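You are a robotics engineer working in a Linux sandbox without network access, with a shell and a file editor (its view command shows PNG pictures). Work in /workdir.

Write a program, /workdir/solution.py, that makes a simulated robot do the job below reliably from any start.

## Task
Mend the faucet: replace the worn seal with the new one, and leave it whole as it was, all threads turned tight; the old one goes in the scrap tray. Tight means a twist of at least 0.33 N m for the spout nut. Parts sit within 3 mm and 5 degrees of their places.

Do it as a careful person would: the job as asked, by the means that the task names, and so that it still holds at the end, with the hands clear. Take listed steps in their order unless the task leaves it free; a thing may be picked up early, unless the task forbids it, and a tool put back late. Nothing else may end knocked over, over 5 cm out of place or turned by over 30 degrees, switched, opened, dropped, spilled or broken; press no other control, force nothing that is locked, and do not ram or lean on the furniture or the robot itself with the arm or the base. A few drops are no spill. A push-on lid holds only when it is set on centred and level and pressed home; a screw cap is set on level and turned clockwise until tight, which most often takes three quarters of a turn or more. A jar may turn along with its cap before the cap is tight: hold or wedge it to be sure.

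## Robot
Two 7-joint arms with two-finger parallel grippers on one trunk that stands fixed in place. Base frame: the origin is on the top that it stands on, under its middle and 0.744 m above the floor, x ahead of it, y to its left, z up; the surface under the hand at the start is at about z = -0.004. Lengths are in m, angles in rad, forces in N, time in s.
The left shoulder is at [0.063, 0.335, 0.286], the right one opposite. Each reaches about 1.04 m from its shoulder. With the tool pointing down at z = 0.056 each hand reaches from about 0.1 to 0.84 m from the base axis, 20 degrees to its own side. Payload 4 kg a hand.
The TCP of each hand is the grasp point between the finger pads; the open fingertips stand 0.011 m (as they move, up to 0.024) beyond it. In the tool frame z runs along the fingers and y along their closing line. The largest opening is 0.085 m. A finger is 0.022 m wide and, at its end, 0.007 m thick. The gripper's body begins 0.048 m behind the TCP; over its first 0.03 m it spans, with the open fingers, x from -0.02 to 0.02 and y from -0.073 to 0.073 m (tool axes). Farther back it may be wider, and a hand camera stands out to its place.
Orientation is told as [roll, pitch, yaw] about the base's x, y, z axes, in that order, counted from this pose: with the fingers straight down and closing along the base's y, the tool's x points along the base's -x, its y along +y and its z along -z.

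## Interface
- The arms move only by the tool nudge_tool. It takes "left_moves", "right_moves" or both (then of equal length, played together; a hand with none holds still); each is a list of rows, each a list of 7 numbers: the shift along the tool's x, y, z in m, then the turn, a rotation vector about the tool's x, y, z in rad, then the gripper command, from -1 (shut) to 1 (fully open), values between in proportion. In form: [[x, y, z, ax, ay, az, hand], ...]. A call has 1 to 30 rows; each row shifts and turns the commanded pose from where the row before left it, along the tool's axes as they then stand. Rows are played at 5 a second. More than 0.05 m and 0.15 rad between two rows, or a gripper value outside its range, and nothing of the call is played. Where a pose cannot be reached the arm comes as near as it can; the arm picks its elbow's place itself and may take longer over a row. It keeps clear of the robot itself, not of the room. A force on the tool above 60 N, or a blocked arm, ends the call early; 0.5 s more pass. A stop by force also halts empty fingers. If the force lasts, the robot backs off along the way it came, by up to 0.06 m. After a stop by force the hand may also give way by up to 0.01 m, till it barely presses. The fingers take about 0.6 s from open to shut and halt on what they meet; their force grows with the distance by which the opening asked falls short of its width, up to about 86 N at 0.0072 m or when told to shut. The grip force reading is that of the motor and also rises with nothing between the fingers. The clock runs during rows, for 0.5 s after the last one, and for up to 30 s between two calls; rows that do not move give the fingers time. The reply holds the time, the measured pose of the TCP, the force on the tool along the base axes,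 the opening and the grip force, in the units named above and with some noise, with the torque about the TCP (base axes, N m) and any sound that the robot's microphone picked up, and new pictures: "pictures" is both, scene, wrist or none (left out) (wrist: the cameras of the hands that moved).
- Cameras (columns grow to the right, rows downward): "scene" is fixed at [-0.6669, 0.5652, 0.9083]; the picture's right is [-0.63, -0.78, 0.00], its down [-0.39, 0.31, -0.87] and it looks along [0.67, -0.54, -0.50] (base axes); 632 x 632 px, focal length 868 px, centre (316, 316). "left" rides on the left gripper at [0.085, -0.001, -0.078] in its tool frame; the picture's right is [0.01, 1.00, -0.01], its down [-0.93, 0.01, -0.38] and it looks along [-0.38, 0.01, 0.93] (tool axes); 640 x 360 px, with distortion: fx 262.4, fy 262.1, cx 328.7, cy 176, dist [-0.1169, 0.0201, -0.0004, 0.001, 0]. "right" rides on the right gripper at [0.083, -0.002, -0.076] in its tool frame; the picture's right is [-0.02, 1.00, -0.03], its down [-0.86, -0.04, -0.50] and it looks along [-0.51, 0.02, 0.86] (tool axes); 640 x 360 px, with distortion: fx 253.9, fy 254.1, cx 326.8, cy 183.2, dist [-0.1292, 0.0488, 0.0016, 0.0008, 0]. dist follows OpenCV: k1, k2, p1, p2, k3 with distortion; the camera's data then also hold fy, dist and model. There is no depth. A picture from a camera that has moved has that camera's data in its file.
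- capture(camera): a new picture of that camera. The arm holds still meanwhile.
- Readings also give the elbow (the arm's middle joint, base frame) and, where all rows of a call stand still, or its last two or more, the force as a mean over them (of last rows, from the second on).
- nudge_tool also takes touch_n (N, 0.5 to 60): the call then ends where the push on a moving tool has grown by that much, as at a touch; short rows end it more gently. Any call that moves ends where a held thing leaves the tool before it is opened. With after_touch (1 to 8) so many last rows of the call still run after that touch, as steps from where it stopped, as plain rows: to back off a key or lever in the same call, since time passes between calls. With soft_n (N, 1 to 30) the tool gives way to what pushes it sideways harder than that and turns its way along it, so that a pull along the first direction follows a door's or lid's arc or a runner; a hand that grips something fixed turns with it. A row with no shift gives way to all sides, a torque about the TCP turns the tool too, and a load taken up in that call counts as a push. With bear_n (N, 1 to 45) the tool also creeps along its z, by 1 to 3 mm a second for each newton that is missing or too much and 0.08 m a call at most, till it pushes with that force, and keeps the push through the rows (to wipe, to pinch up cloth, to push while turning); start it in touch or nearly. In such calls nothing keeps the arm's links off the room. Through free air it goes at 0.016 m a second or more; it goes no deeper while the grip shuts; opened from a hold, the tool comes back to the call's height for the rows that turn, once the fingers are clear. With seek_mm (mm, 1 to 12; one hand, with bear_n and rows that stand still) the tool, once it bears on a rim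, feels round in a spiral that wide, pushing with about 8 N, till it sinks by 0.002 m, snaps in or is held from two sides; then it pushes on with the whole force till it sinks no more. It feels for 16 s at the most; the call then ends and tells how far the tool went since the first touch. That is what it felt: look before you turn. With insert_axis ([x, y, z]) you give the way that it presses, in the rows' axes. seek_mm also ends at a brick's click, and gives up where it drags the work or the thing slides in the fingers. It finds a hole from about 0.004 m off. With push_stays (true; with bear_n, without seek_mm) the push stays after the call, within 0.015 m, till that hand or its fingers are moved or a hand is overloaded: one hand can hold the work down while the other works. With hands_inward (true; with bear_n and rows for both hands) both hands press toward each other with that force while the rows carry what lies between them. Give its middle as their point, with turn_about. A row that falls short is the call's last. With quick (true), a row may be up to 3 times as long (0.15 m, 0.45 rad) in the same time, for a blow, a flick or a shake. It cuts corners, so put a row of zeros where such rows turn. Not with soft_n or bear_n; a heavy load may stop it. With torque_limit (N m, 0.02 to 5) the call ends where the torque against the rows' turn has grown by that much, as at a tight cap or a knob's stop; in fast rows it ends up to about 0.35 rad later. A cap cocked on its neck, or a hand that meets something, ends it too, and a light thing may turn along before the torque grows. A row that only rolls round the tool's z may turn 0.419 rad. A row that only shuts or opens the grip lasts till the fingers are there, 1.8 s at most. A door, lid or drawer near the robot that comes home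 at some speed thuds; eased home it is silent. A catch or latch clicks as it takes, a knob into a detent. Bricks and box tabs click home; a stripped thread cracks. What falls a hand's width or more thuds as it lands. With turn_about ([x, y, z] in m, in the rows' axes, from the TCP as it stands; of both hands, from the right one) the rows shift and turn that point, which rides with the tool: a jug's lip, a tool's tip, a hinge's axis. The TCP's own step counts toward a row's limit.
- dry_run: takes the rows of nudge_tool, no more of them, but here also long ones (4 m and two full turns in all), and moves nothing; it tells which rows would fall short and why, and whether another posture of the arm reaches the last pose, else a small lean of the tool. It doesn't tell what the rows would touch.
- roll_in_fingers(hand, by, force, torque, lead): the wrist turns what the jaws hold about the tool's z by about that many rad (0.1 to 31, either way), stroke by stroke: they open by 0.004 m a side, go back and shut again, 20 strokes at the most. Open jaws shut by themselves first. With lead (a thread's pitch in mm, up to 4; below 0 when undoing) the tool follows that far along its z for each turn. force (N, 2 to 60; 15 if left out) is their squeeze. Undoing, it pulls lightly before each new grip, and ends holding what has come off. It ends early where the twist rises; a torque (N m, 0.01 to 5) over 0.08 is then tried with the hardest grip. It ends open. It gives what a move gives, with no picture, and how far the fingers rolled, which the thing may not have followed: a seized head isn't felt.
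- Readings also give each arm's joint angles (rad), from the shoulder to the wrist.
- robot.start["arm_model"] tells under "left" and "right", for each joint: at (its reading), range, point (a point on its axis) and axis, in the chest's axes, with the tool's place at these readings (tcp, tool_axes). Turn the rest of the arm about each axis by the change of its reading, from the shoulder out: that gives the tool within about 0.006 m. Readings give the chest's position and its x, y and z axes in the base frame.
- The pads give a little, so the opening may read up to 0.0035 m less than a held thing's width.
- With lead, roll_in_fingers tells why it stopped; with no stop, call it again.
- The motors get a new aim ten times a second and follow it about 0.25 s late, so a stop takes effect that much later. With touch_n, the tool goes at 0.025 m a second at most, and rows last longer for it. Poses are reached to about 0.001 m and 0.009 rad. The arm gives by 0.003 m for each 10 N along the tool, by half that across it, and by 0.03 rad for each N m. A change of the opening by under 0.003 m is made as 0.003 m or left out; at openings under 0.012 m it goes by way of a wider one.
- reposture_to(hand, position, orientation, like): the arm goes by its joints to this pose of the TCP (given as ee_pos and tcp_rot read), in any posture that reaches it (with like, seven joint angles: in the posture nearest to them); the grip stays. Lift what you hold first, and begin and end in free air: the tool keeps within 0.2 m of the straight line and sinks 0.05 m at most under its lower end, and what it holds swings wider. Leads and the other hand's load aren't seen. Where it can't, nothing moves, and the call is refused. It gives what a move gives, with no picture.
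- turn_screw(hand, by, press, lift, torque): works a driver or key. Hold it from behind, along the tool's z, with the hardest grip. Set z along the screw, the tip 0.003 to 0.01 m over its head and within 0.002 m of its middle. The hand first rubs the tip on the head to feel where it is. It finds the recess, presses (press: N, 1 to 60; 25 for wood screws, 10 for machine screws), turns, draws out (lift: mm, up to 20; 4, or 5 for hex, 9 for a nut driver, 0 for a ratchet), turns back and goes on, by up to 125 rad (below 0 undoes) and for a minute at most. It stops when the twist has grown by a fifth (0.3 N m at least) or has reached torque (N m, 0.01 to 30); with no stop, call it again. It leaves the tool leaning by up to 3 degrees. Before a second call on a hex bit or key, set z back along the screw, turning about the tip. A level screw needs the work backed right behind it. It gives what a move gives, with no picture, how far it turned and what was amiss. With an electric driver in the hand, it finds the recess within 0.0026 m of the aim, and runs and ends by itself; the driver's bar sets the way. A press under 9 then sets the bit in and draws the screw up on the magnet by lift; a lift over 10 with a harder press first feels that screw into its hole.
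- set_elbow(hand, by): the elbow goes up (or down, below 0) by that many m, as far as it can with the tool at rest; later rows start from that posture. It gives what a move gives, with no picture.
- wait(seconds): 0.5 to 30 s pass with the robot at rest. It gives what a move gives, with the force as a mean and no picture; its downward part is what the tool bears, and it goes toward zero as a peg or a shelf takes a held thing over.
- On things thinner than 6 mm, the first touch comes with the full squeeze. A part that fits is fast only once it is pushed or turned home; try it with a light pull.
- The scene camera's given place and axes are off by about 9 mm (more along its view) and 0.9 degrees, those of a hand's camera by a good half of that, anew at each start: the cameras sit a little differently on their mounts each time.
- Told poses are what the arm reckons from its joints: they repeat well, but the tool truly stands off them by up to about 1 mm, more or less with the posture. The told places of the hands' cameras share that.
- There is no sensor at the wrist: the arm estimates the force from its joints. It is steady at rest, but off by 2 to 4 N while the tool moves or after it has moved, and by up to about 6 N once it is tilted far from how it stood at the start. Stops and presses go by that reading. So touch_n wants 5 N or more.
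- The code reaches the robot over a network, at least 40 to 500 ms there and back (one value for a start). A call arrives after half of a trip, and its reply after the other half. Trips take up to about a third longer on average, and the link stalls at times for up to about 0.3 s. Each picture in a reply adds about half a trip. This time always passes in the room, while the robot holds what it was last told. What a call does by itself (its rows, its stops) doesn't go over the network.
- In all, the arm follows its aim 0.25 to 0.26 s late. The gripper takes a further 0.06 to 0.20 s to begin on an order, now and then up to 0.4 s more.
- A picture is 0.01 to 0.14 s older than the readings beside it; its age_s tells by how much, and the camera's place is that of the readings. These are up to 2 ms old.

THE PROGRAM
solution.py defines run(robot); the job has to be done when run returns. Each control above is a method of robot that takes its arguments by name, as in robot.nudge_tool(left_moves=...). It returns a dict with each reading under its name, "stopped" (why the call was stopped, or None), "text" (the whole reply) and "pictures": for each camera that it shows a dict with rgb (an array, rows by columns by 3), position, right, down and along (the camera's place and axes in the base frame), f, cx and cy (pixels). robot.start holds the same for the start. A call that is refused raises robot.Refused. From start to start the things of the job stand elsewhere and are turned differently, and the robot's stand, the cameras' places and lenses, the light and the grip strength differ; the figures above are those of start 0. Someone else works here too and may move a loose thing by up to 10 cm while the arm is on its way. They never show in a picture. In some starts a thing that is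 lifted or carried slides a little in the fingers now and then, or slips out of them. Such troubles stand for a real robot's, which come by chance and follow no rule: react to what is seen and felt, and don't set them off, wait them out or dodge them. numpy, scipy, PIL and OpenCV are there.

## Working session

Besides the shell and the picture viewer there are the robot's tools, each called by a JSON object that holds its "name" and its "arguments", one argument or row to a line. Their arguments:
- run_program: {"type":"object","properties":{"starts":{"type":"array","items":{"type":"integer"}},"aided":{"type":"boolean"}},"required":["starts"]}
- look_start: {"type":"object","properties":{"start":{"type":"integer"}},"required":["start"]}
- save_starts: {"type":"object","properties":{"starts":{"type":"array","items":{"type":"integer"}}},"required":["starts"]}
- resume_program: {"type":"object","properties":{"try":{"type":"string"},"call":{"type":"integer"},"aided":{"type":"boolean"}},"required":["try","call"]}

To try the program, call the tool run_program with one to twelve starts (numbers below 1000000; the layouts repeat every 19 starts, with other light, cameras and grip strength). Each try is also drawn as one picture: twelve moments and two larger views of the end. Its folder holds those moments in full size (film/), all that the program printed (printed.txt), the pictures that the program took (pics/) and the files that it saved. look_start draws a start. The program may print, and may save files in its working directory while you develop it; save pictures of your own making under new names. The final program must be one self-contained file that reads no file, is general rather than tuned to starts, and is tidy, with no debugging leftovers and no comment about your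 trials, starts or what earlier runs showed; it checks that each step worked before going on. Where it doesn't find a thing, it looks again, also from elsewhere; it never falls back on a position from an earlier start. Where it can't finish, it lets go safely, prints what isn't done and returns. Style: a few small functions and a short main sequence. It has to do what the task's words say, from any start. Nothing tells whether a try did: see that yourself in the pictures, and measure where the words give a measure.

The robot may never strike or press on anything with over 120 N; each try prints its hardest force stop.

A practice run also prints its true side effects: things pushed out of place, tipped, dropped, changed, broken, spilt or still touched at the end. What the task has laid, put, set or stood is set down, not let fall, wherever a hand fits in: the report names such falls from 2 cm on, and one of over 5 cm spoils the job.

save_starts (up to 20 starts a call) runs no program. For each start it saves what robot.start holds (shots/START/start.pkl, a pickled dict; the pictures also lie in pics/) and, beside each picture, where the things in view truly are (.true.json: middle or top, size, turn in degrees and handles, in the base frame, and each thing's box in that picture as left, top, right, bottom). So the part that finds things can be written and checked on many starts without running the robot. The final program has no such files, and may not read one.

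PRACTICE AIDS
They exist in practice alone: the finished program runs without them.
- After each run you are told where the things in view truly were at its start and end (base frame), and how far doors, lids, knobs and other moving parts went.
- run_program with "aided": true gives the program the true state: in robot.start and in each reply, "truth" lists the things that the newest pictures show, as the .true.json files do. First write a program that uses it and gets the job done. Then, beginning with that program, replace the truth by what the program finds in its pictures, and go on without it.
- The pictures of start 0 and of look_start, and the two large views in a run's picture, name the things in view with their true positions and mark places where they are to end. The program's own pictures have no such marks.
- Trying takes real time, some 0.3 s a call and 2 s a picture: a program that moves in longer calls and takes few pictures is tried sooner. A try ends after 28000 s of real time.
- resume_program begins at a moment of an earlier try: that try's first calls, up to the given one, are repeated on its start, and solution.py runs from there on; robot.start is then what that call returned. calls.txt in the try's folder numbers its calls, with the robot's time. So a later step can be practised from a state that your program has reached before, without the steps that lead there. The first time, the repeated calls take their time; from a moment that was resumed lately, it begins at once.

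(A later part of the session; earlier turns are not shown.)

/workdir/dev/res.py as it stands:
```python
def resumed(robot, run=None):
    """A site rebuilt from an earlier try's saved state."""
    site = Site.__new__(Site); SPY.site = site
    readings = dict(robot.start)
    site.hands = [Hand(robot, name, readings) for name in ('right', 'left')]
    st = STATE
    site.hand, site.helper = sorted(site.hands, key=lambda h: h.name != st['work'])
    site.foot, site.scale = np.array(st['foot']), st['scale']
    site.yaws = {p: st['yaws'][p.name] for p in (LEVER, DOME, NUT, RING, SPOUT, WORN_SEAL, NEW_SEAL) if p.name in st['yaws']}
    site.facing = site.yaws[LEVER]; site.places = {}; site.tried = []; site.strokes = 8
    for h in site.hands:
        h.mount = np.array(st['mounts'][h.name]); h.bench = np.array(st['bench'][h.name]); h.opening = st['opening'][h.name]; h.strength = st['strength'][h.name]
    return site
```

```bash
cd /workdir && cat src/p2_view.py src/p3_find.py src/p4_room.py src/p5_parts.py
```

```text
# ---------------------------------------------------------------- pictures

class View:
    """A hand camera's picture and where it was taken from."""

    def __init__(self, hand, picture):
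        self.hand, self.rgb = hand, picture['rgb'].astype(np.float32)
        self.focal = np.array([picture['f'], picture.get('fy', picture['f'])])
        self.middle = np.array([picture['cx'], picture['cy']])
        self.lens = picture.get('dist', np.zeros(5))
        self.told = np.array(picture['position']), np.column_stack([picture[k] for k in ('right', 'down', 'along')])

    def camera(self):
        place, axes = self.told
        return place + axes @ self.hand.mount[:3], axes @ Rotation.from_rotvec(self.hand.mount[3:]).as_matrix()

    def project(self, points):
        """Pixels of points; far outside the picture for points that the lens does not take in."""
        place, axes = self.camera()
        x, y, z = np.moveaxis((points - place) @ axes, -1, 0)
        x, y = x / np.maximum(z, 1e-4), y / np.maximum(z, 1e-4)
        k1, k2, p1, p2, k3 = self.lens
        r2 = x * x + y * y
        gain = 1 + r2 * (k1 + r2 * (k2 + r2 * k3)) + 2 * (p1 * y + p2 * x)
        pixels = np.stack([x * gain + p2 * r2, y * gain + p1 * r2], -1) * self.focal + self.middle
        seen = (r2 < 6) & (1 + r2 * (3 * k1 + r2 * (5 * k2 + 7 * r2 * k3)) > 0.2)
        return np.where(seen[..., None], pixels, -9999)

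    def sample(self, points, image=None):
        """The picture's values at a grid of points, NaN outside the picture."""
        pixels = self.project(points).astype(np.float32)
        return cv2.remap(self.rgb if image is None else image, pixels, None, cv2.INTER_LINEAR, borderValue=[np.nan] * 4)


def level_grid(centre, half, step):
    """A square of points round centre; the first index runs along x, the second along y."""
    ticks = np.arange(-round(half / step), round(half / step) + 1) * step
    return centre + np.stack([*np.meshgrid(ticks, ticks, indexing='ij'), np.zeros((len(ticks),) * 2)], -1)


def tint(rgb):
    """Log ratios of red and of blue to green, which shading hardly changes."""
    logs = np.log(rgb + 8)
    return logs[..., ::2] - logs[..., 1:2]


def disc(outer, inner=-1.0):
    """A round or ring-shaped mask, radii in cells."""
    ticks = np.arange(-int(outer), int(outer) + 1)
    radius = np.hypot(ticks, ticks[:, None])
    return ((radius <= outer) & (radius > inner)).astype(np.uint8)


def blur(image, cells):
    return cv2.GaussianBlur(image, (0, 0), cells)


def peak(score):
    return np.unravel_index(np.nanargmax(score), score.shape)


def best_places(grid, votes):
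    for _ in range(3):
        place = grid[peak(votes)]
        best_places.votes = votes.max()
        yield place
        votes[apart(grid, place) < 0.05] = 0


# ---------------------------------------------------------------- finding the faucet

def dot_likeness(view, grid, step):
    """How much each point of a level grid looks like the lever's red dot on its grey hub."""
    red, blue = np.moveaxis(np.nan_to_num(tint(view.sample(grid))), -1, 0)
    coloured = blur(np.maximum(red, np.abs(blue) - 0.1), 0.0015 / step)
    return blur(red, 0.0015 / step) - cv2.dilate(coloured, disc(0.009 / step, 0.007 / step))


def dot_candidates(views):
    """Places where most pictures agree on a red dot at the lever's height, best first."""
    grid = level_grid(at_height(BENCH, 0.192), 0.5, 0.0015)
    votes = sum(blur(cv2.dilate(dot_likeness(v, grid, 0.0015).clip(0.1, 0.4) - 0.1, disc(10)), 5) for v in views)
    return best_places(grid, votes)


def red_dot(view, near, reach):
    """Where a picture shows the red dot, level with a point and within reach of it, or None."""
    grid = level_grid(near, reach + 0.01, 0.0005)
    likeness = dot_likeness(view, grid, 0.0005) * (apart(grid, near) < reach)
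    if likeness.max() < 0.15:
        return None
    centre = grid[peak(likeness)]
    for _ in range(2):
        patch = level_grid(centre, 0.007, 0.00025)
        rgb = view.sample(patch)
        red = rgb[..., 0] - rgb[..., 1]
        red -= np.median(red[disc(28, 23) > 0])
        weight = (red / np.median(red[disc(28, 8) < disc(28)]) - 0.2).clip(0, 0.6) * disc(28)
        if not weight.sum() > 0:
            return None
        centre = np.tensordot(weight, patch) / weight.sum()
    return centre


def calibrate(views, dot, reach):
    """Fits the dot's place and the cameras' true seats on the hands; gives the dot and the views that agree."""
    seen = [(view, view.project(place)) for view in views if (place := red_dot(view, dot, reach)) is not None]
    hands = list(dict.fromkeys(view.hand for view in views))

    def misses(x):
        for hand, mount in zip(hands, x[3:].reshape(-1, 6)):
            hand.mount = mount * ([0.004] * 3 + [0.007] * 3)
        return [(view.project(dot + 0.02 * x[:3]) - pixel) / 0.5 for view, pixel in seen]

    fit = optimize.least_squares(lambda x: np.concatenate([np.arcsinh(np.ravel(misses(x)) / 2) * 2, x]), np.zeros(3 + 6 * len(hands)))
    calibrate.m = misses(fit.x)
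    return dot + 0.02 * fit.x[:3], [view for (view, _), miss in zip(seen, misses(fit.x)) if np.linalg.norm(miss) < 5]


def rod_likeness(view, roots, ends, radius):
    """How clearly the picture shows both sides of each of some straight rods."""
    line = roots[:, None] + (ends - roots)[:, None] * np.linspace(0, 1, 24)[:, None]
    across = np.cross((ends - roots)[:, None], line - view.camera()[0])
    across /= np.linalg.norm(across, axis=-1, keepdims=True)
    sides = []
    for side in across, -across:
        step = view.sample(line + (radius + 0.001) * side) - view.sample(line + (radius - 0.001) * side)
        sides.append(np.linalg.norm(step.reshape(len(line), 3, 8, 3).mean(2), axis=-1))
    return np.nan_to_num((sides[0] * sides[1]) ** 0.25).mean(1)


def rod_bearing(views, dot, rod, scale=0.97):
    """The direction in which the lever or the spout leaves the faucet's axis."""
    (near, low), (far, high), radius = rod
    bearings = np.arange(0, 360, 0.25) * DEG
    out = np.array([heading(b) for b in bearings])
    roots, ends = (dot + scale * (r * out + z * UP) for r, z in ((near, low), (far, high)))
    score = ndimage.gaussian_filter1d(sum(rod_likeness(v, roots, ends, scale * radius) for v in views), 4, mode='wrap')
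    rod_bearing.score = score
    return bearings[score.argmax()]


# ---------------------------------------------------------------- free space

def bench_colour(views):
    """The commonest warm colour in one camera's pictures of the bench."""
    rgb = np.concatenate([v.sample(level_grid(0.7 * BENCH, 0.3, 0.006), blur(v.rgb, 1.5)).reshape(-1, 3) for v in views])
    rgb = rgb[np.isfinite(rgb[:, 0])]
    tints = tint(rgb)
    counts, reds, blues = np.histogram2d(*tints[tints @ [1, -1] > 0.12].T, bins=120, range=[[-0.6, 0.6], [-0.9, 0.3]])
    i, j = peak(blur(counts, 2))
    rgb = rgb[np.linalg.norm(tints - [reds[i], blues[j]], axis=1) < 0.06]
    return np.median(rgb / (rgb[:, 1:2] + 1), axis=0) * (np.median(rgb[:, 1]) + 1)


def bare_bench(view):
    """1 where the picture shows a wide, smooth stretch of the bench's colour."""
    smooth = blur(view.rgb, 1.2)
    light = np.log((smooth[..., 1] + 8) / (view.hand.bench[1] + 8))
    alike = (np.linalg.norm(tint(smooth) - tint(view.hand.bench), axis=-1) < 0.1) & (np.abs(light + 0.1) < 0.7)
    even = cv2.morphologyEx(light, cv2.MORPH_GRADIENT, disc(2)) < 0.2
    _, labels, stats, _ = cv2.connectedComponentsWithStats(cv2.erode((alike & even).astype(np.uint8), disc(1.5)))
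    return ((labels > 0) & (stats[labels, cv2.CC_STAT_AREA] > 5000)).astype(np.float32)


class Room:
    """What is in the way: the bulk that no line of sight to the bench has cut through, and known things as round-topped posts."""

    def __init__(self, views, known):
        self.cells = np.stack(np.mgrid[-0.3:1.0:CELL, -0.9:0.9:CELL, 0:0.305:CELL], -1)
        self.known = known(self.cells)
        self.bulk = np.ones_like(self.known)
        self.posts = {}
        floors = self.carve(views)
        agreed = (floors > 0.9).sum(0) >= np.maximum(3, 0.4 * np.isfinite(floors).sum(0))
        self.bare = ndimage.distance_transform_edt(agreed) * CELL

    def carve(self, views):
        """Clears the lines of sight of some pictures; gives what each shows of the bare bench."""
        floors = []
        for view in views:
            bare = view.sample(self.cells.reshape(len(self.cells), -1, 3), bare_bench(view)).reshape(self.bulk.shape)
            self.bulk &= ~(bare > 0.9)
            floors.append(bare[..., 0])
        for level in range(1, self.bulk.shape[2]):
            below = self.bulk[..., level - 1]
            self.bulk[..., level] &= below if level % 2 else ndimage.binary_dilation(below)
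        self.measure()
        return np.array(floors)

    def measure(self):
        solid = self.bulk | self.known
        self.space = (ndimage.distance_transform_edt(~solid) - ndimage.distance_transform_edt(solid)) * CELL

    def clear_above(self, place, radius):
        self.bulk[(apart(self.cells, place) < radius) & (self.cells[..., 2] > place[2])] = False
        self.measure()

    def reserve(self, place, radius):
        self.bare = np.minimum(self.bare, apart(self.cells[..., 0, :], place) - radius)

    def bare_round(self, places):
        """How far the bench is bare round each place."""
        bare = ndimage.map_coordinates(self.bare, ((places - self.cells[0, 0, 0]) / CELL).T[:2], order=1)
        return np.minimum(bare, self.gaps(places))

    def gaps(self, points, ignoring=()):
        """How much room there is round each point."""
        flat = points.reshape(-1, 3)
        room = ndimage.map_coordinates(self.space, ((flat - self.cells[0, 0, 0]) / CELL).T, order=1, mode='nearest')
        over = flat[:, 2] - self.cells[0, 0, -1, 2]
        room = np.where(over > 0, np.hypot(room.clip(0), over), room)
        for name, (tops, radii) in self.posts.items():
            if name not in ignoring:
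                tops = np.array(tops)
                distance = np.hypot(cdist(flat[:, :2], tops[:, :2]), (flat[:, 2:] - tops[:, 2]).clip(0))
                room = np.minimum(room, (distance - radii).min(1))
        return room.reshape(points.shape[:-1])


# ---------------------------------------------------------------- finding loose things

def mean_over(image, mask):
    return cv2.filter2D(image, -1, mask / mask.sum())


def rim_likeness(rgb, step, rims):
    """How clearly each point of a picture on a level grid is the middle of round edges with these radii."""
    along_x, along_y = np.gradient(blur(np.log(rgb + 20), 0.0005 / step), step, axis=(0, 1))
    edges = np.nan_to_num(((along_x + 1j * along_y) ** 2).sum(-1))
    edges /= np.abs(edges) ** 0.75 + 1
    spokes = level_grid(0, 0.03, step) @ [1, 1j, 0]
    bands = [np.exp(-((np.abs(spokes) - radius) / 0.001) ** 2) for radius in rims]
    fits = [signal.fftconvolve(edges, band / band.sum() * np.exp(-2j * np.angle(spokes)), 'same').real.clip(0) for band in bands]
    return np.prod(fits, axis=0) ** (1 / len(rims)) / 25


def ring_likeness(rgb, step, rims, blues):
    """The likeness of two rims that have the right colour between them."""
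    blue = mean_over(np.nan_to_num(tint(rgb)[..., 1]), disc(rims[1] / step, rims[0] / step))
    return rim_likeness(rgb, step, rims) * (blues[0] < blue) * (blue < blues[1])


def ring_middle(view, near, reach, rims, rises=(0,)):
    """The likeliest middle of level round edges, within reach of a point and at one of some heights over it."""
    grids = np.array([level_grid(near + rise * UP, 0.04, 0.0003) for rise in rises])
    score = np.array([rim_likeness(view.sample(grid), 0.0003, rims) for grid in grids]) * (apart(grids, near) < reach)
    ring_middle.score = score.max()
    return grids[peak(score)]


def red_rectangles(view):
    """Middles and long directions of the tray-sized red patches in a picture."""
    grid = level_grid(BENCH + 0.015 * UP, 0.66, 0.003)
    mask = cv2.morphologyEx((tint(view.sample(grid))[..., 0] > RED).astype(np.uint8), cv2.MORPH_CLOSE, disc(2))
    for contour in cv2.findContours(mask, cv2.RETR_EXTERNAL, cv2.CHAIN_APPROX_SIMPLE)[0]:
        (column, row), sides, angle = cv2.minAreaRect(contour)
        short, long = 0.003 * np.sort(sides)
        if 0.06 < short < 0.115 and 0.08 < long < 0.14 and cv2.contourArea(cv2.convexHull(contour)) > 0.84 * np.prod(sides):
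            yield grid[round(row), round(column)], (90 * (sides[0] > sides[1]) - angle) * DEG


def find_tray(views):
    """The middle and long direction of the red rectangle that most pictures agree on, or None."""
    seen = np.array([[*place, angle] for view in views for place, angle in red_rectangles(view)])
    if not len(seen):
        return None
    seen = seen[max(cdist(seen[:, :2], seen[:, :2]) < 0.015, key=sum)]
    return np.median(seen[:, :3], axis=0), np.angle(np.exp(2j * seen[:, 3]).sum()) / 2


def blue_rings(views):
    """Places where most pictures agree on a blue ring on the bench, best first."""
    grid = level_grid(BENCH + 0.004 * UP, 0.66, 0.002)
    votes = 0
    for view in views:
        blue = (tint(view.sample(grid)) @ [-1, 1] > 0.45).astype(np.float32)
        hole, band, round_it = (mean_over(blue, mask) for mask in (disc(5), disc(13, 9), disc(20, 17)))
        votes += cv2.dilate((band - hole - round_it).clip(0) ** 2, disc(3))
    return best_places(grid, blur(votes, 2))


def greyness(view):
    """1 where a picture is as colourless as chrome, 0 where it is as warm as the bench."""
    warm = tint(view.hand.bench) @ [1, -1]
    return ((warm - tint(view.rgb) @ [1, -1]) / max(warm, 0.2)).clip(0, 1).astype(np.float32)


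def outline_fits(views, grid, middles, halves):
    """For each yaw, likely places of a chrome part and how clearly both ends of all its spans show there. Span 3 is on its rod."""
    greys = [(view, greyness(view)) for view in views]
    rods = sum(cv2.morphologyEx(np.nan_to_num(v.sample(grid + middles[3] * UP, grey)), cv2.MORPH_TOPHAT, disc(7)) for v, grey in greys)
    spots = grid.reshape(-1, 3)[np.argsort(blur(rods, 1), None)[-2500:]]
    beyond = halves * (0.15 + 0.002 / apart(halves, 0)[:, None])
    probes = np.concatenate([middles + end * (halves + outside * beyond) for outside in (-1, 1) for end in (-1, 1)])
    for yaw in np.arange(0, 360, 4) * DEG:
        turn = attitude(yaw) @ DOWN
        places = spots - at_height(turn @ middles[3], 0)
        seen = np.nan_to_num([v.sample(places[:, None] + probes @ turn.T, grey) for v, grey in greys])
        inside, outside = np.moveaxis(seen.reshape(len(views), len(places), 2, 2, -1), 2, 0)
        without_best_view = np.sort((inside - outside).clip(0).min(2), axis=0)[:-1]
        yield yaw, places, np.exp(np.log(without_best_view.mean(0) + 0.03).mean(1))
```

```bash
cd /workdir && cat dev/build.sh dev/lh.sh dev/ed.py dev/ds.py dev/t27.py; cat dev/dbg.py; ls
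```

```text
#!/bin/bash
# usage: dev/build.sh [extra files]  -> solution.py with the logging wrapper
cd /workdir && cat src/p*.py dev/dbg.py "$@" > solution.py && python3 -m py_compile solution.py && wc -l solution.py
#!/bin/bash
/workdir/dev/lg.sh $1 $2 $3 400 | grep -v "look_round" | sed -E 's/ q=\[[^]]*\]//; s/ Tz=[-0-9.]+//; s/faucet //g; s/stand_up\///; s/:(lever|spout)//; s/\/follow_route//; s/ e=\[[^]]*\]//' | cut -c1-${4:-190}
def sub(path, a, b, new):
    s = open(path).read()
    i = s.index(a); j = s.index(b, i) if b else len(s)
    open(path, 'w').write(s[:i] + new + s[j:])
def rep(path, old, new, n=1):
    s = open(path).read()
    assert old in s, old
    open(path, 'w').write(s.replace(old, new) if n == 0 else s.replace(old, new, n))
B, HD, VW, F, RM, FP, J = ('/workdir/src/' + n for n in ('p0_base.py', 'p1_hand.py', 'p2_view.py', 'p3_find.py', 'p4_room.py', 'p5_parts.py', 'p6_job.py'))
import pickle, glob, types, sys, re
import numpy as np
np.set_printoptions(precision=3, suppress=True, linewidth=200)
for f in sorted(glob.glob('/workdir/src/p*.py')): exec(compile(open(f).read(), f, 'exec'))
def fake(name, pose=None, q=None):
    rd = {name + '_ee_pos': [0.3, 0, 0.4], name + '_tcp_rot': [0, 0, 0], name + '_joint angles': [0] * 7, name + '_finger_gap': 0.085}
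    return Hand(None, name, rd)
def load(f):
    raw = pickle.load(open(f, 'rb'))
    H = {n: fake(n) for n in ('left', 'right')}
    V = []; T = {}
    for r in raw:
        h = H[r['hand']]
        h.readings[h.name + '_ee_pos'] = r['pose'][0]; h.readings[h.name + '_tcp_rot'] = angles(r['pose'][1])[::-1]
        h.readings[h.name + '_finger_gap'] = r.get('gap', 0.085)
        v = View(h, r['pic']); v.tag = r['tag']; v.raw = r; v.pose = r['pose']; v.truth = {t['name']: t for t in r['truth'] or []}
        V.append(v)
        for t in r['truth'] or []: T.setdefault(t['name'] + ('' if 'centre' in t else ' top'), t)
    return V, T, H
def surveys(*pats):
    for f in sorted(sum((glob.glob(f'/workdir/runs/{p}*/views.pkl') for p in pats or ['01[56]']), [])):
        n = int(re.search(r'start(\d+)', f).group(1))
        if n != 72: yield (n, *load(f))
def mont(ims, nc, out):
    ims = [np.nan_to_num(i).clip(0, 255).astype(np.uint8) for i in ims]
    ims = [np.dstack([i] * 3) if i.ndim == 2 else i for i in ims]
    while len(ims) % nc: ims.append(ims[0] * 0)
    cv2.imwrite(out, np.vstack([np.hstack(ims[i:i + nc]) for i in range(0, len(ims), nc)])[..., ::-1])
def label(im, s):
    im = np.ascontiguousarray(np.nan_to_num(im).clip(0, 255).astype(np.uint8)); cv2.putText(im, str(s), (2, 11), 0, 0.4, (255, 255, 0)); return im
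def facts(T):
    c = np.array(T['worn seal']['centre']); z0 = T['leaflet']['foot_top_z'][0]
    s = (T['faucet lever']['foot_top_z'][1] - z0) / 0.216
    return at_height(c, z0 + 0.2015 * s), z0, s

def runs(*pats):
    """full runs: number, views, start truth, hands (calibrated), state"""
    for f in sorted(sum((glob.glob(f'/workdir/runs/{p}*/calls.pkl') for p in pats), [])):
        V, T, H = load(f.replace('calls.pkl', 'views.pkl')); st = pickle.load(open(f, 'rb'))['state']
        for n in H: H[n].mount = st['mounts'][n]; H[n].bench = st['bench'][n]
        yield int(re.search(r'start(\d+)', f).group(1)), V, T, H, st
import pickle,sys,glob,numpy as np
from scipy.spatial.transform import Rotation as Ro
for f in sorted(sum((glob.glob(f'/workdir/runs/{p}*/calls.pkl') for p in sys.argv[1:]), [])):
    D=pickle.load(open(f,'rb')); o=[]; s=None; ax=np.array(D['T0']['trim dome']['centre'])
    prev=None
    for c in D['calls']:
        for t in c['reply'].get('truth') or []:
            if t['name']=='worn seal': s=t
        h=c['hand']; R=c['reply']; tag=c['tag']
        if not(tag.startswith('pull_off') and tag.endswith('worn')): continue
        p=np.array(R[h+'_ee_pos']); y=Ro.from_euler('xyz',R[h+'_tcp_rot']).as_matrix()[:,1]; g=R[h+'_finger_gap']*1e3; ff=R[h+'_finger_force']; F=np.array(R[h+'_force'])
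        if 'straddle/sink' in tag: p0=p; F0=F; k=0; row=''
        if tag.startswith('pull_off/jaws') and 'sink' in prev: pp=p; pin=g; row='off%4.1f pin dy%4.1f F%3.0f g/s %.1f ff%2.0f'%((p0-ax)@y*1e3,(p-p0)@y*1e3,(F-F0)@y,g/D['state']['scale'],ff)
        if 'cradle' in tag: cr=' cr%4.1f ff%4.1f'%(g-pin,ff)
        if 'lift_off/line' in tag:
            k+=1
            if k==1: row+=cr+' | y%4.1f g%4.1f ff%4.1f lag%3.0f'%((p-pp)@y*1e3,g-pin,ff,(p[2]-s['centre'][2])*1e3-18)
            if k==2: row+=' | y%4.1f lag%3.0f'%((p-pp)@y*1e3,(p[2]-s['centre'][2])*1e3-18); print(f.split('/')[3][9:],row)
        prev=tag


# ================= development wrapper =================
import pickle, inspect, traceback, time
np.set_printoptions(precision=3, suppress=True, linewidth=200)
def f1(v, k=1, n=1): return '[' + ' '.join(f'{x*k:.{n}f}' for x in v) + ']'
class Spy:
    def __init__(s, robot):
        s.robot, s.start, s.Refused = robot, robot.start, robot.Refused
        s.out = open('log.txt', 'w'); s.n = 0; s.T = {}; s.pics = []; s.calls = []; s.last = robot.start; s.site = None
        s.truth(robot.start); s.T0 = dict(s.T)
        for h in 'right', 'left':
            if h in (robot.start.get('pictures') or {}): s.keep(h, robot.start, 'start')
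    def log(s, *a): print(*a, file=s.out, flush=True)
    def pose(s, h): return np.array(s.last[h + '_ee_pos']), attitude(*np.array(s.last[h + '_tcp_rot'])[::-1])
    def keep(s, h, r, tag):
        s.pics.append(dict(tag=tag, n=s.n, hand=h, pic=r['pictures'][h], pose=s.pose(h), gap=s.last[h + '_finger_gap'], truth=list(s.T.values())))
    def truth(s, r):
        for t in r.get('truth') or []:
            if 'centre' not in t or 'tile' in t['name']: continue
            o = s.T.get(t['name']); s.T[t['name']] = t
            c = np.array(t['centre'])
            if o is None or np.abs(c - o['centre']).max() > 0.0003 or t.get('tilt') != o.get('tilt') or t.get('yaw') != o.get('yaw'):
                h = min(('left', 'right'), key=lambda h: np.linalg.norm(s.pose(h)[0] - c)); p, R = s.pose(h)
                s.log('        *', t['name'], f1(c, 1e3, 0), 'yaw', t.get('yaw'), 'tilt', t.get('tilt'), *(('in', h[0], f1(R.T @ (c - p), 1e3)) if np.linalg.norm(c - p) < 0.07 else ()))
    def __getattr__(s, name):
        def call(**kw):
            fr = inspect.currentframe().f_back; names = []; part = ''
            while fr and fr.f_code.co_name not in ('run', 'mend'):
                names.append(fr.f_code.co_name)
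                if hasattr(fr.f_locals.get('part'), 'name'): part = part or fr.f_locals['part'].name.replace('worn seal', 'worn').split()[-1]
                fr = fr.f_back
            tag = '/'.join(n for n in names[::-1] if n not in ('play', 'fly', '<lambda>', 'move', 'take', 'experiment')) + (':' + part if part else '')
            s.n += 1
            try: r = getattr(s.robot, name)(**kw)
            except Exception as e:
                s.log(s.n, tag, 'EXC', repr(e)); raise
            if name == 'capture':
                s.log(s.n, tag, 'pic', len(s.pics)); s.truth(r); s.keep(kw['camera'], r, tag) if kw['camera'] != 'scene' else 0; return r
            if name == 'dry_run': return r
            s.last = r
            h = kw.get('hand') or ('left' if 'left_moves' in kw else 'right')
            H = [x for x in s.site.hands if x.name == h][0]; p, R = s.pose(h)
            opts = {k: v for k, v in kw.items() if not k.endswith('_moves') and name == 'nudge_tool'}
            ex = {k: v for k, v in r.items() if not k.startswith(('left_', 'right_', 'chest', 'stopped', 'left joints', 'right joints')) and k not in ('t', 'text', 'pictures', 'truth', 'arm_model')}
            s.calls.append(dict(n=s.n, tag=tag, name=name, hand=h, kw=kw, reply={k: v for k, v in r.items() if k != 'pictures'}, belief=(H.p, H.R)))
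            s.log(s.n, f"t={r['t']} {tag} {h[0]} p={f1(p,1e3)} a={f1(angles(R),1/DEG,0)} e={f1(p-H.p,1e3)} er={f1(Rotation.from_matrix(R@H.R.T).as_rotvec(),1e3,0)} F={f1(r[h+'_force'],1,0)} Tz={r[h+'_ft_torque'][2]:.2f} g={r[h+'_finger_gap']*1e3:.1f}/{H.opening*1e3:.1f} ff={r[h+'_finger_force']:.1f}",
                  'q=' + f1(r[h + '_joint angles']) if 'travel' in tag else '', ('STOP ' + r['stopped'][:150]) if r['stopped'] else '', ex or '')
            s.truth(r)
            return r
        return call
    def verdict(s):
        T, T0 = s.T, s.T0
        if not T0: return
        out = []
        for n in 'faucet lever', 'trim dome', 'spout nut', 'slip ring', 'spout', 'new seal':
            o = T0.get('worn seal' if n == 'new seal' else n)
            if o is None or n not in T: continue
            d = np.array(T[n]['centre']) - o['centre']
            out.append(f"{n.split()[-1]} {np.linalg.norm(d)*1e3:.0f}" + (f"/{(T[n]['yaw']-o['yaw']+90)%180-90:.0f}d" if n in ('faucet lever', 'spout') else ''))
        print(f"t={s.last['t']}", *out)
_init = Site.__init__
def _spied(self, robot):
    SPY.site = self; _init(self, robot)
Site.__init__ = _spied
_roomiest = Site.roomiest
def _logged(self, hand, poses, *a, **k):
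    p, R = _roomiest(self, hand, poses, *a, **k)
    SPY.log('   roomiest', f1(p, 1e3, 0), f1(angles(R), 1 / DEG, 0), 'margin %.3f ease %.2f' % (self.margin(hand, p, R, *a), hand.ease(p, R)))
    return p, R
Site.roomiest = _logged
_recover = recover
def recover(site, part):
    import sys
    print(f'[{SPY.n}] astray {part.name}:', str(sys.exc_info()[1])[:60]); SPY.log('   ASTRAY', part.name, sys.exc_info()[1])
    _recover(site, part)
_sight = sight
def sight(site, view, part):
    r = _sight(site, view, part); p, yaws = site.places[part.name]; t = SPY.T.get(part.name)
    c = p + (0.039 if part is LEVER else 0.0797 if part is SPOUT else 0) * site.scale * heading(yaws[0])
    SPY.log('   sighted', r, part.name, f1(p, 1e3), f'{yaws[0]/DEG:.1f}', *(('err', f1((c - t['centre'])[:2], 1e3)) if t else ()))
    return r
_search = search
def search(site, part):
    r = _search(site, part); t = SPY.T.get(part.name)
    SPY.log('   searched', part.name, f1(r, 1e3, 0), *(('true', f1(t['centre'], 1e3, 0)) if t else ()))
    return r
_fp = fallen_pose
def fallen_pose(site, views, part, *a):
    r = score, place, yaw, lie = _fp(site, views, part, *a); t = SPY.T.get(part.name); o, M = lying(part, lie)
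    c = place + attitude(yaw) @ DOWN @ (o + M @ ((0.034, 0, 0.0205) if part is LEVER else (0.0735, 0, 0.0395))) * site.scale
    msg = 'fallen', f'{score:.2f}', f1(place, 1e3, 0), f'{yaw/DEG:.0f}', lie[2], *(('err', f1(c - t['centre'], 1e3, 0), t['tilt']) if t else ())
    SPY.log('  ', *msg); print(*msg[:2], *msg[4:])
    return r
_run = run
def run(robot):
    global SPY
    SPY = Spy(robot)
    try: (globals().get('experiment') or _run)(SPY)
    except Exception: print(traceback.format_exc()[-900:])
    SPY.verdict()
    site = SPY.site
    state = dict(foot=site.foot, scale=site.scale, yaws={k.name: v for k, v in site.yaws.items()}, mounts={h.name: h.mount for h in site.hands}, bench={h.name: getattr(h, 'bench', None) for h in site.hands}, work=site.hand.name)
    SPY.log('state', state)
    pickle.dump(SPY.pics, open('views.pkl', 'wb')); pickle.dump(dict(calls=SPY.calls, state=state, T0=SPY.T0), open('calls.pkl', 'wb'))
_rm = ring_middle
def ring_middle(view, near, *a):
    c = _rm(view, near, *a); site = SPY.site; t = SPY.T.get('spout'); ex = ()
    if t:
        s = site.scale; out = heading(t['yaw'] * DEG); out = out * np.sign(out @ heading(site.yaws[SPOUT])); th = t['tilt'] * DEG
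        ax = np.cos(th) * UP + np.sin(th) * out; o = np.cos(th) * out - np.sin(th) * UP
        tb = np.array(t['centre']) - s * 0.0735 * o - s * (0.1135 - 0.074) * ax
        ex = 'true', f1(tb + (s * 0.056 * ax if len(a) > 2 else 0) - site.foot, 1e3), t['tilt']
    SPY.log('   ring', 'top' if len(a) > 2 else 'bot', f1(c - site.foot, 1e3), 'moved', f1(c - near, 1e3), '%.2f' % ring_middle.score, *ex)
    return c
__pycache__
dev
old
pics
runs
shots
solution.py
src
start0
v
```

```bash
cd /workdir && ls runs | tail -15; grep -n "ASTRAY\|sighted\|searched\|\* worn\|\* slip" runs/042_start213/log.txt | cut -c1-170 | sed -n 1,90p
```

```text
041_start206
041_start207
041_start214
042_start201
042_start209
042_start210
042_start212
042_start213
042_start215
042_start217
042_start218
042_start221
042_start223
042_start224
042_start227
2:        * slip ring [266 -163 117] yaw -99.0 tilt 0
6:        * worn seal [266 -163 57] yaw -99.0 tilt 0
122:   sighted True new seal [6.0 -85.0 -8.7] 0.0 err [1.0 0.0]
153:        * slip ring [266 -163 118] yaw -98.0 tilt 1 in r [-0.0 0.2 28.7]
237:        * slip ring [266 -163 118] yaw -97.0 tilt 1 in r [0.4 -0.6 18.4]
239:        * slip ring [266 -162 142] yaw -97.0 tilt 1 in r [0.5 0.4 18.4]
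241:        * slip ring [266 -163 188] yaw -97.0 tilt 1 in r [0.2 0.5 18.7]
246:        * slip ring [189 170 31] yaw -57.0 tilt 1 in r [0.3 0.2 17.9]
248:        * slip ring [190 170 -4] yaw -57.0 tilt 1 in r [0.7 -0.4 18.7]
250:        * slip ring [190 171 -4] yaw -57.0 tilt 0 in r [-0.0 0.3 18.6]
283:        * worn seal [266 -164 57] yaw -100.0 tilt 0 in r [4.7 0.3 18.8]
285:        * worn seal [266 -163 57] yaw -100.0 tilt 0 in r [5.5 0.3 18.2]
288:        * worn seal [266 -163 81] yaw -100.0 tilt 0 in r [5.1 -0.2 18.3]
290:        * worn seal [266 -163 189] yaw -100.0 tilt 0 in r [5.6 -0.1 18.0]
292:        * worn seal [266 -164 188] yaw -100.0 tilt 0 in r [5.6 0.0 19.2]
294:        * worn seal [266 -164 187] yaw -102.0 tilt 0 in r [6.1 0.0 19.9]
298:        * worn seal [533 82 1] yaw -180.0 tilt 169
300:   ASTRAY worn seal stopped in row 14 (right hand): the held thing left the tool; the commanded pose is now the measured one
303:        * worn seal [507 93 -3] yaw 124.0 tilt 180
314:   searched worn seal [504 89 -9] true [507 93 -3]
320:   sighted False worn seal [504.5 89.0 -8.7] 0.0 err [-2.5 -4.0]
325:   sighted False worn seal [504.5 89.0 -8.7] 0.0 err [-2.5 -4.0]
326:   ASTRAY worn seal the worn seal was not found
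338:   searched worn seal [189 184 -9] true [507 93 -3]
344:   sighted True worn seal [190.0 171.5 -8.7] 0.0 err [-317.0 78.5]
350:        * slip ring [190 170 -4] yaw -57.0 tilt 0 in r [-1.6 -0.3 18.4]
352:        * slip ring [190 170 37] yaw -57.0 tilt 0 in r [-1.5 -0.3 17.9]
355:        * slip ring [399 -50 31] yaw -117.0 tilt 0 in r [-0.7 -0.2 17.9]
357:        * slip ring [399 -50 -4] yaw -117.0 tilt 0 in r [-1.1 0.3 18.6]
365:   sighted True worn seal [399.0 -48.0 -8.7] 0.0 err [-108.0 -141.0]
371:        * slip ring [400 -49 -4] yaw -117.0 tilt 0 in r [5.8 0.3 20.4]
373:        * slip ring [400 -50 36] yaw -117.0 tilt 0 in r [5.3 -0.2 20.1]
376:        * slip ring [272 -298 134] yaw 158.0 tilt 26 in r [5.7 -0.6 20.1]
378:        * slip ring [262 -306 98] yaw 158.0 tilt 24 in r [5.1 -0.4 20.4]
381:        * slip ring [260 -309 48] yaw 158.0 tilt 24 in r [5.6 0.3 20.5]
383:        * slip ring [259 -309 9] yaw 159.0 tilt 22 in r [5.0 -0.0 20.7]
385:        * slip ring [260 -308 0] yaw 161.0 tilt 0 in r [8.6 -0.2 29.2]
399:   sighted True new seal [602.0 229.5 -8.7] 0.0 err [0.0 -0.5]
469:   sighted False slip ring [190.0 170.0 -8.7] 0.0 err [-70.0 478.0]
475:   sighted False slip ring [190.0 170.0 -8.7] 0.0 err [-70.0 478.0]
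476:   ASTRAY slip ring the slip ring was not found
488:   searched slip ring [501 94 -9] true [260 -308 0]
494:   sighted False slip ring [501.5 93.5 -8.7] 0.0 err [241.5 401.5]
499:   sighted False slip ring [501.5 93.5 -8.7] 0.0 err [241.5 401.5]
500:   ASTRAY slip ring the slip ring was not found
512:   searched slip ring [194 71 -9] true [260 -308 0]
518:   sighted False slip ring [194.0 71.0 -8.7] 0.0 err [-66.0 379.0]
524:   sighted False slip ring [194.0 71.0 -8.7] 0.0 err [-66.0 379.0]
525:   ASTRAY slip ring the slip ring was not found
538:   searched slip ring [249 -310 -9] true [260 -308 0]
547:   sighted True slip ring [261.0 -307.0 -8.7] 0.0 err [1.0 1.0]
553:        * slip ring [260 -310 0] yaw 162.0 tilt 0 in l [-1.6 -0.1 20.3]
556:        * slip ring [259 -308 36] yaw 162.0 tilt 0 in l [-1.5 0.4 20.1]
560:        * slip ring [387 216 208] yaw -179.0 tilt 10 in l [-1.3 -0.8 20.0]
562:        * slip ring [359 168 30] yaw -178.0 tilt 0 in l [-1.7 -0.6 20.4]
564:        * slip ring [360 169 -4] yaw -178.0 tilt 0 in l [-2.2 -0.1 19.8]
566:        * slip ring [360 168 -4] yaw -178.0 tilt 0 in l [-1.4 -0.6 20.0]
575:   sighted True slip ring [360.0 168.5 -8.7] 0.0 err [0.0 0.5]
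581:        * slip ring [359 168 -4] yaw -178.0 tilt 0 in r [3.9 0.1 19.3]
583:        * slip ring [359 168 35] yaw -178.0 tilt 0 in r [4.1 -0.2 19.5]
586:        * slip ring [190 170 31] yaw -109.0 tilt 0 in r [4.3 -0.2 19.3]
588:        * slip ring [190 171 -4] yaw -109.0 tilt 0 in r [5.0 -0.3 19.1]
597:   sighted True slip ring [190.0 171.0 -8.7] 0.0 err [0.0 0.0]
604:        * slip ring [190 170 36] yaw -109.0 tilt 0 in r [0.2 -0.5 19.3]
606:        * slip ring [266 -162 216] yaw -149.0 tilt 1 in r [0.5 -0.1 19.2]
608:        * slip ring [266 -162 182] yaw -149.0 tilt 1 in r [0.5 0.4 19.7]
611:        * slip ring [266 -162 118] yaw -149.0 tilt 1 in r [0.4 0.3 19.0]
614:        * slip ring [266 -163 118] yaw -149.0 tilt 2 in r [0.4 -0.7 19.0]
623:   sighted True spout nut [369.5 -539.5 -8.7] 0.0 err [-0.5 0.5]
704:        * slip ring [266 -163 118] yaw -149.0 tilt 1 in r [0.3 -0.3 29.7]
708:        * slip ring [266 -163 118] yaw -149.0 tilt 2 in r [0.5 -0.1 29.0]
711:        * slip ring [265 -163 118] yaw -149.0 tilt 2 in r [-0.4 0.3 29.0]
714:        * slip ring [265 -163 118] yaw -149.0 tilt 1 in r [-0.4 0.5 28.9]
722:        * slip ring [265 -163 118] yaw -150.0 tilt 1 in r [0.1 0.8 28.8]
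740:        * slip ring [265 -164 118] yaw -150.0 tilt 1 in r [0.2 1.0 28.8]
744:        * slip ring [265 -164 118] yaw -151.0 tilt 1 in r [0.5 0.8 28.8]
753:        * slip ring [265 -164 117] yaw -151.0 tilt 1 in r [0.3 1.2 30.1]
758:        * slip ring [265 -164 117] yaw -151.0 tilt 0 in r [1.0 1.2 30.0]
777:        * slip ring [265 -164 117] yaw -152.0 tilt 0 in r [0.0 1.1 30.0]
804:   sighted True trim dome [90.0 120.0 -8.7] 0.0 err [0.0 0.0]
836:   sighted True faucet lever [419.0 41.5 -8.7] 100.2 err [-0.4 0.4]
```

```bash
cd /workdir && python3 dev/t27.py 039 041 042
```

```text
171 off-0.0 pin dy-0.0 F -0 g/s 50.3 ff17 cr 0.8 ff 0.3 | y-0.6 g 0.8 ff 0.7 lag -1 | y-0.4 lag  0
175 off-0.3 pin dy-0.2 F -2 g/s 50.5 ff23 cr 0.7 ff 0.5 | y 0.3 g 0.7 ff 1.1 lag -0 | y-0.4 lag  0
176 off 0.6 pin dy-0.2 F  0 g/s 51.2 ff18 cr 0.9 ff 0.3 | y-0.6 g 0.9 ff 0.7 lag  0 | y-0.2 lag -0
177 off 0.2 pin dy-0.2 F -1 g/s 51.8 ff17 cr 0.8 ff 0.9 | y 0.1 g 0.8 ff 1.1 lag  0 | y 0.5 lag  0
179 off-0.2 pin dy-0.5 F -0 g/s 51.3 ff17 cr 0.8 ff 1.0 | y 0.8 g 0.8 ff 0.3 lag  0 | y 1.1 lag -0
180 off 0.9 pin dy-0.7 F -2 g/s 49.4 ff18 cr 0.6 ff 1.5 | y 0.2 g 0.6 ff 1.0 lag  0 | y 0.6 lag  0
183 off 0.3 pin dy-0.1 F -0 g/s 49.9 ff18 cr 1.2 ff 0.3 | y 0.1 g 1.2 ff 0.5 lag  0 | y-0.3 lag  0
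185 off-0.1 pin dy 0.1 F -0 g/s 50.0 ff21 cr 0.8 ff 0.7 | y-0.2 g 0.8 ff 0.5 lag -1 | y 0.1 lag -0
186 off 0.8 pin dy-0.2 F -0 g/s 50.4 ff20 cr 0.8 ff 1.1 | y-0.6 g 0.8 ff 0.8 lag -0 | y-0.4 lag -0
187 off-0.2 pin dy 0.1 F -0 g/s 49.9 ff17 cr 0.7 ff 1.2 | y-0.0 g 0.7 ff 0.9 lag  0 | y 0.4 lag -0
188 off 1.2 pin dy-1.4 F -2 g/s 49.8 ff17 cr 1.1 ff 1.5 | y 0.3 g 1.1 ff 2.6 lag 23 | y 1.5 lag132
189 off 0.4 pin dy-0.4 F -1 g/s 49.8 ff16 cr 0.7 ff 0.9 | y-0.2 g 0.7 ff 0.0 lag  0 | y-0.3 lag -0
179 off 0.0 pin dy-0.3 F -1 g/s 51.2 ff17 cr 0.8 ff 0.6 | y 0.2 g 0.8 ff 1.1 lag -0 | y 0.3 lag  0
191 off-0.1 pin dy-0.1 F  0 g/s 50.9 ff18 cr 0.7 ff 0.7 | y 0.1 g 0.7 ff 0.4 lag  0 | y-0.2 lag -0
192 off 0.7 pin dy 0.3 F  1 g/s 51.1 ff22 cr 0.8 ff 1.0 | y-0.4 g 0.8 ff 1.4 lag  0 | y-1.0 lag  0
193 off-0.5 pin dy-0.1 F -0 g/s 51.2 ff18 cr 1.1 ff 1.0 | y 0.4 g 1.1 ff 1.1 lag -1 | y 0.6 lag -1
197 off 0.1 pin dy 0.6 F  1 g/s 51.0 ff18 cr 0.9 ff 2.7 | y-0.3 g 1.4 ff 2.6 lag  0 | y-1.5 lag  1
200 off 1.3 pin dy-0.7 F -3 g/s 51.2 ff21 cr 0.6 ff 1.1 | y 0.1 g 0.6 ff 0.7 lag  1 | y 0.5 lag 75
200 off 1.1 pin dy-0.7 F  1 g/s 51.2 ff21 cr 0.6 ff 0.8 | y 0.5 g 0.6 ff 0.7 lag -0 | y 1.5 lag  1
201 off 0.7 pin dy-0.1 F -0 g/s 50.9 ff17 cr 0.8 ff 0.6 | y-0.4 g 0.8 ff 0.5 lag -1 | y-0.2 lag -1
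203 off 0.0 pin dy-0.3 F  0 g/s 50.8 ff30 cr 0.8 ff 0.5 | y-0.4 g 0.8 ff 0.3 lag  1 | y 0.7 lag  0
204 off-0.6 pin dy 0.1 F  0 g/s 51.2 ff33 cr 0.7 ff 1.5 | y 0.2 g 0.7 ff 0.5 lag -0 | y 0.5 lag  1
206 off-1.2 pin dy 0.6 F  3 g/s 51.0 ff26 cr 1.0 ff 1.9 | y-0.2 g 0.7 ff 1.5 lag -1 | y-1.1 lag -0
207 off-0.5 pin dy 1.2 F  3 g/s 49.9 ff17 cr 1.2 ff 1.7 | y-0.5 g 1.2 ff 1.3 lag  1 | y-0.6 lag  1
214 off 0.2 pin dy 0.4 F  2 g/s 50.8 ff24 cr 1.0 ff 1.2 | y 0.0 g 1.0 ff 0.5 lag -1 | y-0.5 lag  0
201 off 0.1 pin dy 0.0 F -0 g/s 51.0 ff17 cr 0.8 ff 0.6 | y-0.0 g 0.8 ff 0.9 lag  1 | y 0.9 lag  2
209 off-0.9 pin dy 0.9 F  2 g/s 51.2 ff35 cr 0.8 ff 2.3 | y-0.2 g 0.8 ff 2.0 lag -0 | y-0.6 lag  0
210 off-1.1 pin dy-0.7 F -3 g/s 50.9 ff14 cr 0.8 ff 1.9 | y 1.3 g 0.3 ff 0.1 lag 24 | y 1.7 lag134
210 off-0.6 pin dy-0.9 F -2 g/s 49.6 ff18 cr 1.2 ff 1.7 | y 0.4 g 0.7 ff 1.4 lag 11 | y 1.6 lag122
210 off-0.8 pin dy-1.0 F -2 g/s 49.6 ff18 cr 1.2 ff 2.0 | y 2.0 g 0.7 ff 0.0 lag 17 | y 1.3 lag127
210 off-0.5 pin dy-1.2 F -2 g/s 49.6 ff19 cr 1.2 ff 1.4 | y 0.7 g 1.2 ff 2.0 lag  6 | y 1.7 lag119
210 off-0.4 pin dy-1.3 F -2 g/s 49.6 ff18 cr 1.2 ff 1.5 | y 2.1 g 0.7 ff 0.0 lag 17 | y 0.8 lag128
210 off-0.5 pin dy-1.2 F -2 g/s 49.6 ff19 cr 1.2 ff 1.4 | y 0.7 g 0.7 ff 0.1 lag 14 | y 1.3 lag126
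210 off-0.5 pin dy-0.7 F -3 g/s 49.6 ff19 cr 1.2 ff 1.9 | y 1.4 g 0.7 ff 0.2 lag 15 | y 1.0 lag126
210 off-0.4 pin dy-1.3 F -2 g/s 49.6 ff19 cr 1.2 ff 2.4 | y 0.4 g 1.2 ff 1.4 lag  6 | y 1.2 lag119
210 off-0.3 pin dy-1.4 F -3 g/s 49.6 ff18 cr 1.2 ff 2.1 | y 0.3 g 0.7 ff 1.2 lag 12 | y 2.2 lag123
210 off-0.1 pin dy-1.6 F -3 g/s 49.6 ff18 cr 1.2 ff 1.4 | y 1.2 g 0.7 ff 0.1 lag 18 | y 1.1 lag128
210 off-0.2 pin dy-1.4 F -3 g/s 49.6 ff19 cr 0.7 ff 1.2 | y 0.5 g 1.2 ff 1.2 lag  7 | y 2.0 lag121
210 off 0.2 pin dy-1.6 F -2 g/s 49.6 ff20 cr 1.2 ff 2.2 | y 1.4 g 0.7 ff 0.0 lag 15 | y 1.6 lag126
212 off-0.2 pin dy 0.3 F -1 g/s 51.1 ff36 cr 0.9 ff 0.6 | y 0.0 g 0.9 ff 0.8 lag -0 | y-0.0 lag -0
213 off 0.2 pin dy-0.5 F  1 g/s 50.7 ff20 cr 0.6 ff 0.9 | y 0.5 g 0.6 ff 0.8 lag -0 | y 0.4 lag -0
215 off-0.6 pin dy 0.2 F -0 g/s 51.0 ff32 cr 0.8 ff 1.0 | y 0.3 g 0.8 ff 0.9 lag -0 | y 0.5 lag  0
217 off-0.9 pin dy 0.4 F -1 g/s 50.1 ff18 cr 0.8 ff 1.6 | y-0.4 g 0.8 ff 0.9 lag  1 | y-0.2 lag  1
218 off-0.2 pin dy-0.1 F -0 g/s 50.5 ff18 cr 1.1 ff 0.7 | y-0.1 g 1.1 ff 0.8 lag  0 | y 0.8 lag -0
221 off 0.1 pin dy-0.1 F -1 g/s 51.2 ff17 cr 0.8 ff 0.8 | y-0.5 g 0.8 ff 0.2 lag  0 | y-0.4 lag  1
223 off 0.3 pin dy-0.3 F -1 g/s 51.1 ff22 cr 1.0 ff 0.7 | y-0.1 g 1.0 ff 0.8 lag -0 | y 1.0 lag  0
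224 off-0.4 pin dy-0.1 F -0 g/s 50.5 ff18 cr 0.9 ff 1.0 | y-0.1 g 0.9 ff 0.6 lag -0 | y-0.7 lag -1
227 off-1.7 pin dy 1.5 F  4 g/s 50.1 ff20 cr 1.0 ff 1.9 | y-0.8 g 1.0 ff 2.3 lag  1 | y-1.5 lag  2
```

```bash
cd /workdir && cat dev/state.py dev/e22.py dev/vw.py; sed -n 312,327p runs/042_start213/log.txt | cut -c1-200; grep -n "worn" runs/042_start210/log.txt | head -5 | cut -c1-150
```

```text
# state.py RUNDIR CALL -> dev/st.py
import pickle, sys, numpy as np
D = pickle.load(open(f'/workdir/runs/{sys.argv[1]}/calls.pkl', 'rb')); st = D['state']
def plain(x): return {k: plain(v) for k, v in x.items()} if isinstance(x, dict) else np.array(x).tolist()
st['opening'] = {}; st['strength'] = {}
for c in D['calls']:
    if c['n'] <= int(sys.argv[2]) and c['name'] == 'nudge_tool':
        st['opening'][c['hand']] = (c['kw'][c['hand'] + '_moves'][-1][6] + 1) * 0.0425
        st['strength'].setdefault(c['hand'], c['reply'][c['hand'] + '_finger_force'])
open('/workdir/dev/st.py', 'w').write(f'STATE = {plain(st)!r}\n' + open('/workdir/dev/res.py').read())
def experiment(robot):
    site = resumed(robot)
    survey(site)
    for h in site.hands: site.make_way(h); site.views += look_round(h, site.foot)
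    site.room = room = Room(site.views, site.in_slab)
    for out in 0, 0.06, 0.12: room.clear_above(site.foot + out * heading(site.yaws[SPOUT]) + 0.045 * UP, 0.075)
    room.posts['arms'] = [at_height(hand.shoulder, 0.6) for hand in site.hands], 0.07
    room.posts['column'] = [site.foot + 0.17 * UP], 0.035
    site.note_spout()
    site.note_place(LEVER, np.array([0.439, 0.221, site.foot[2]]))
    move(site, site.hands[1], LEVER, fit_lever)
    site.hands[1].park()
# vw.py OUT views.pkl ncols scale [indices or tag prefixes]
import sys, pickle, cv2, numpy as np
out, f, nc, sc = sys.argv[1], sys.argv[2], int(sys.argv[3]), float(sys.argv[4])
V = pickle.load(open(f, 'rb'))
sel = sys.argv[5:]
ims = []
for i, v in enumerate(V):
    if sel and not any(s == str(i) or (not s.isdigit() and s in v['tag']) for s in sel): continue
    im = cv2.resize(v['pic']['rgb'][..., ::-1], None, fx=sc, fy=sc, interpolation=cv2.INTER_AREA if sc < 1 else cv2.INTER_CUBIC)
    cv2.putText(im, f"{i} {v['hand'][0]} {v['tag']}", (3, 12), 0, 0.4, (0, 255, 255))
    ims.append(im)
while len(ims) % nc: ims.append(ims[0] * 0)
cv2.imwrite(out, np.vstack([np.hstack(ims[i:i + nc]) for i in range(0, len(ims), nc)]))
224 t=601.9 search/search/look_over/look_round/travel/follow_route:worn r p=[458.5 -113.7 370.0] a=[163 -0 0] e=[0.1 -0.5 0.0] er=[-0 2 -3] F=[-0 0 -0] Tz=0.07 g=68.8/68.5 ff=0.0 q=[0.2 0.4 -0.5 1.2 0
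225 search/search/look_over/look_round/look:worn pic 28
   searched worn seal [504 89 -9] true [507 93 -3]
226 t=605.3 pick_up/jaws:worn r p=[458.5 -113.7 370.0] a=[163 -0 0] e=[0.1 -0.4 0.0] er=[-0 2 -2] F=[-0 0 -0] Tz=0.06 g=84.8/85.0 ff=0.0   
   roomiest [500 93 15] [-40 -39 -0] margin 0.023 ease 0.75
227 t=610.8 pick_up/hover/descend/travel/follow_route:worn r p=[371.6 169.3 311.4] a=[-40 -8 -0] e=[0.6 -0.5 0.4] er=[-3 -0 -0] F=[-1 -2 1] Tz=0.03 g=84.8/85.0 ff=0.1 q=[0.8 0.9 -0.9 0.7 0.8 1.8 1.1] 
228 t=622.9 pick_up/hover/descend/travel/follow_route:worn r p=[500.0 92.9 74.5] a=[-40 -39 0] e=[0.3 -0.2 -0.2] er=[1 1 -2] F=[0 -1 2] Tz=0.23 g=84.8/85.0 ff=0.1 q=[0.8 1.1 -0.6 1.1 1.2 1.5 0.8]  
229 pick_up/look:worn pic 29
   sighted False worn seal [504.5 89.0 -8.7] 0.0 err [-2.5 -4.0]
   roomiest [504 89 121] [180 0 0] margin 0.037 ease 0.75
230 t=629.9 pick_up/look_again/descend/travel/follow_route:worn r p=[491.8 76.3 335.4] a=[180 -0 -0] e=[0.3 -0.4 0.9] er=[3 2 -5] F=[-0 0 -0] Tz=0.07 g=84.8/85.0 ff=0.1 q=[0.6 0.8 -0.7 0.7 0.5 1.8 -1.
231 t=639.4 pick_up/look_again/descend/travel/follow_route:worn r p=[504.3 89.0 121.1] a=[180 -0 -0] e=[-0.2 0.0 -0.3] er=[4 2 -3] F=[-1 0 1] Tz=0.17 g=84.8/85.0 ff=0.0 q=[0.5 1.0 -0.6 1.1 0.5 1.2 -1.
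232 pick_up/look_again/look:worn pic 30
   sighted False worn seal [504.5 89.0 -8.7] 0.0 err [-2.5 -4.0]
   ASTRAY worn seal the worn seal was not found
233 t=641.0 recover/recover/let_go/jaws:worn r p=[504.3 89.1 121.2] a=[180 -0 -0] e=[-0.1 0.1 -0.1] er=[4 2 -3] F=[-1 0 1] Tz=0.16 g=84.8/85.0 ff=0.1   
7:        * worn seal [315 110 62] yaw -132.0 tilt 1
250:        * worn seal [315 110 62] yaw -132.0 tilt 0
262:189 t=560.2 pull_off/over_faucet/travel/follow_route:worn r p=[245.5 12.2 386.4] a=[-47 -0 -0] e=[-0.5 0.2 -0.1] er=[-4 -1 3] F=[-0 -1 1] Tz=0.05 
264:190 t=564.2 pull_off/over_faucet/travel/follow_route:worn r p=[308.3 109.1 242.6] a=[10 -39 0] e=[-0.5 0.6 -0.2] er=[2 4 0] F=[1 -2 -1] Tz=0.22 g=
265:191 t=565.9 pull_off/tamp/jaws:worn r p=[308.3 108.9 242.6] a=[10 -39 0] e=[-0.4 0.2 -0.2] er=[3 4 -0] F=[1 -2 -1] Tz=0.22 g=42.8/42.7 ff=0.0   
```

```bash
cd /workdir && python3 dev/vw.py v/a.png runs/042_start213/views.pkl 2 1 29 30 35 36; cat dev/res.py
```

```text
def resumed(robot, run=None):
    """A site rebuilt from an earlier try's saved state."""
    site = Site.__new__(Site); SPY.site = site
    readings = dict(robot.start)
    site.hands = [Hand(robot, name, readings) for name in ('right', 'left')]
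    st = STATE
    site.hand, site.helper = sorted(site.hands, key=lambda h: h.name != st['work'])
    site.foot, site.scale = np.array(st['foot']), st['scale']
    site.yaws = {p: st['yaws'][p.name] for p in (LEVER, DOME, NUT, RING, SPOUT, WORN_SEAL, NEW_SEAL) if p.name in st['yaws']}
    site.facing = site.yaws[LEVER]; site.places = {}; site.tried = []; site.strokes = 8
    for h in site.hands:
        h.mount = np.array(st['mounts'][h.name]); h.bench = np.array(st['bench'][h.name]); h.opening = st['opening'][h.name]; h.strength = st['strength'][h.name]
    return site
```

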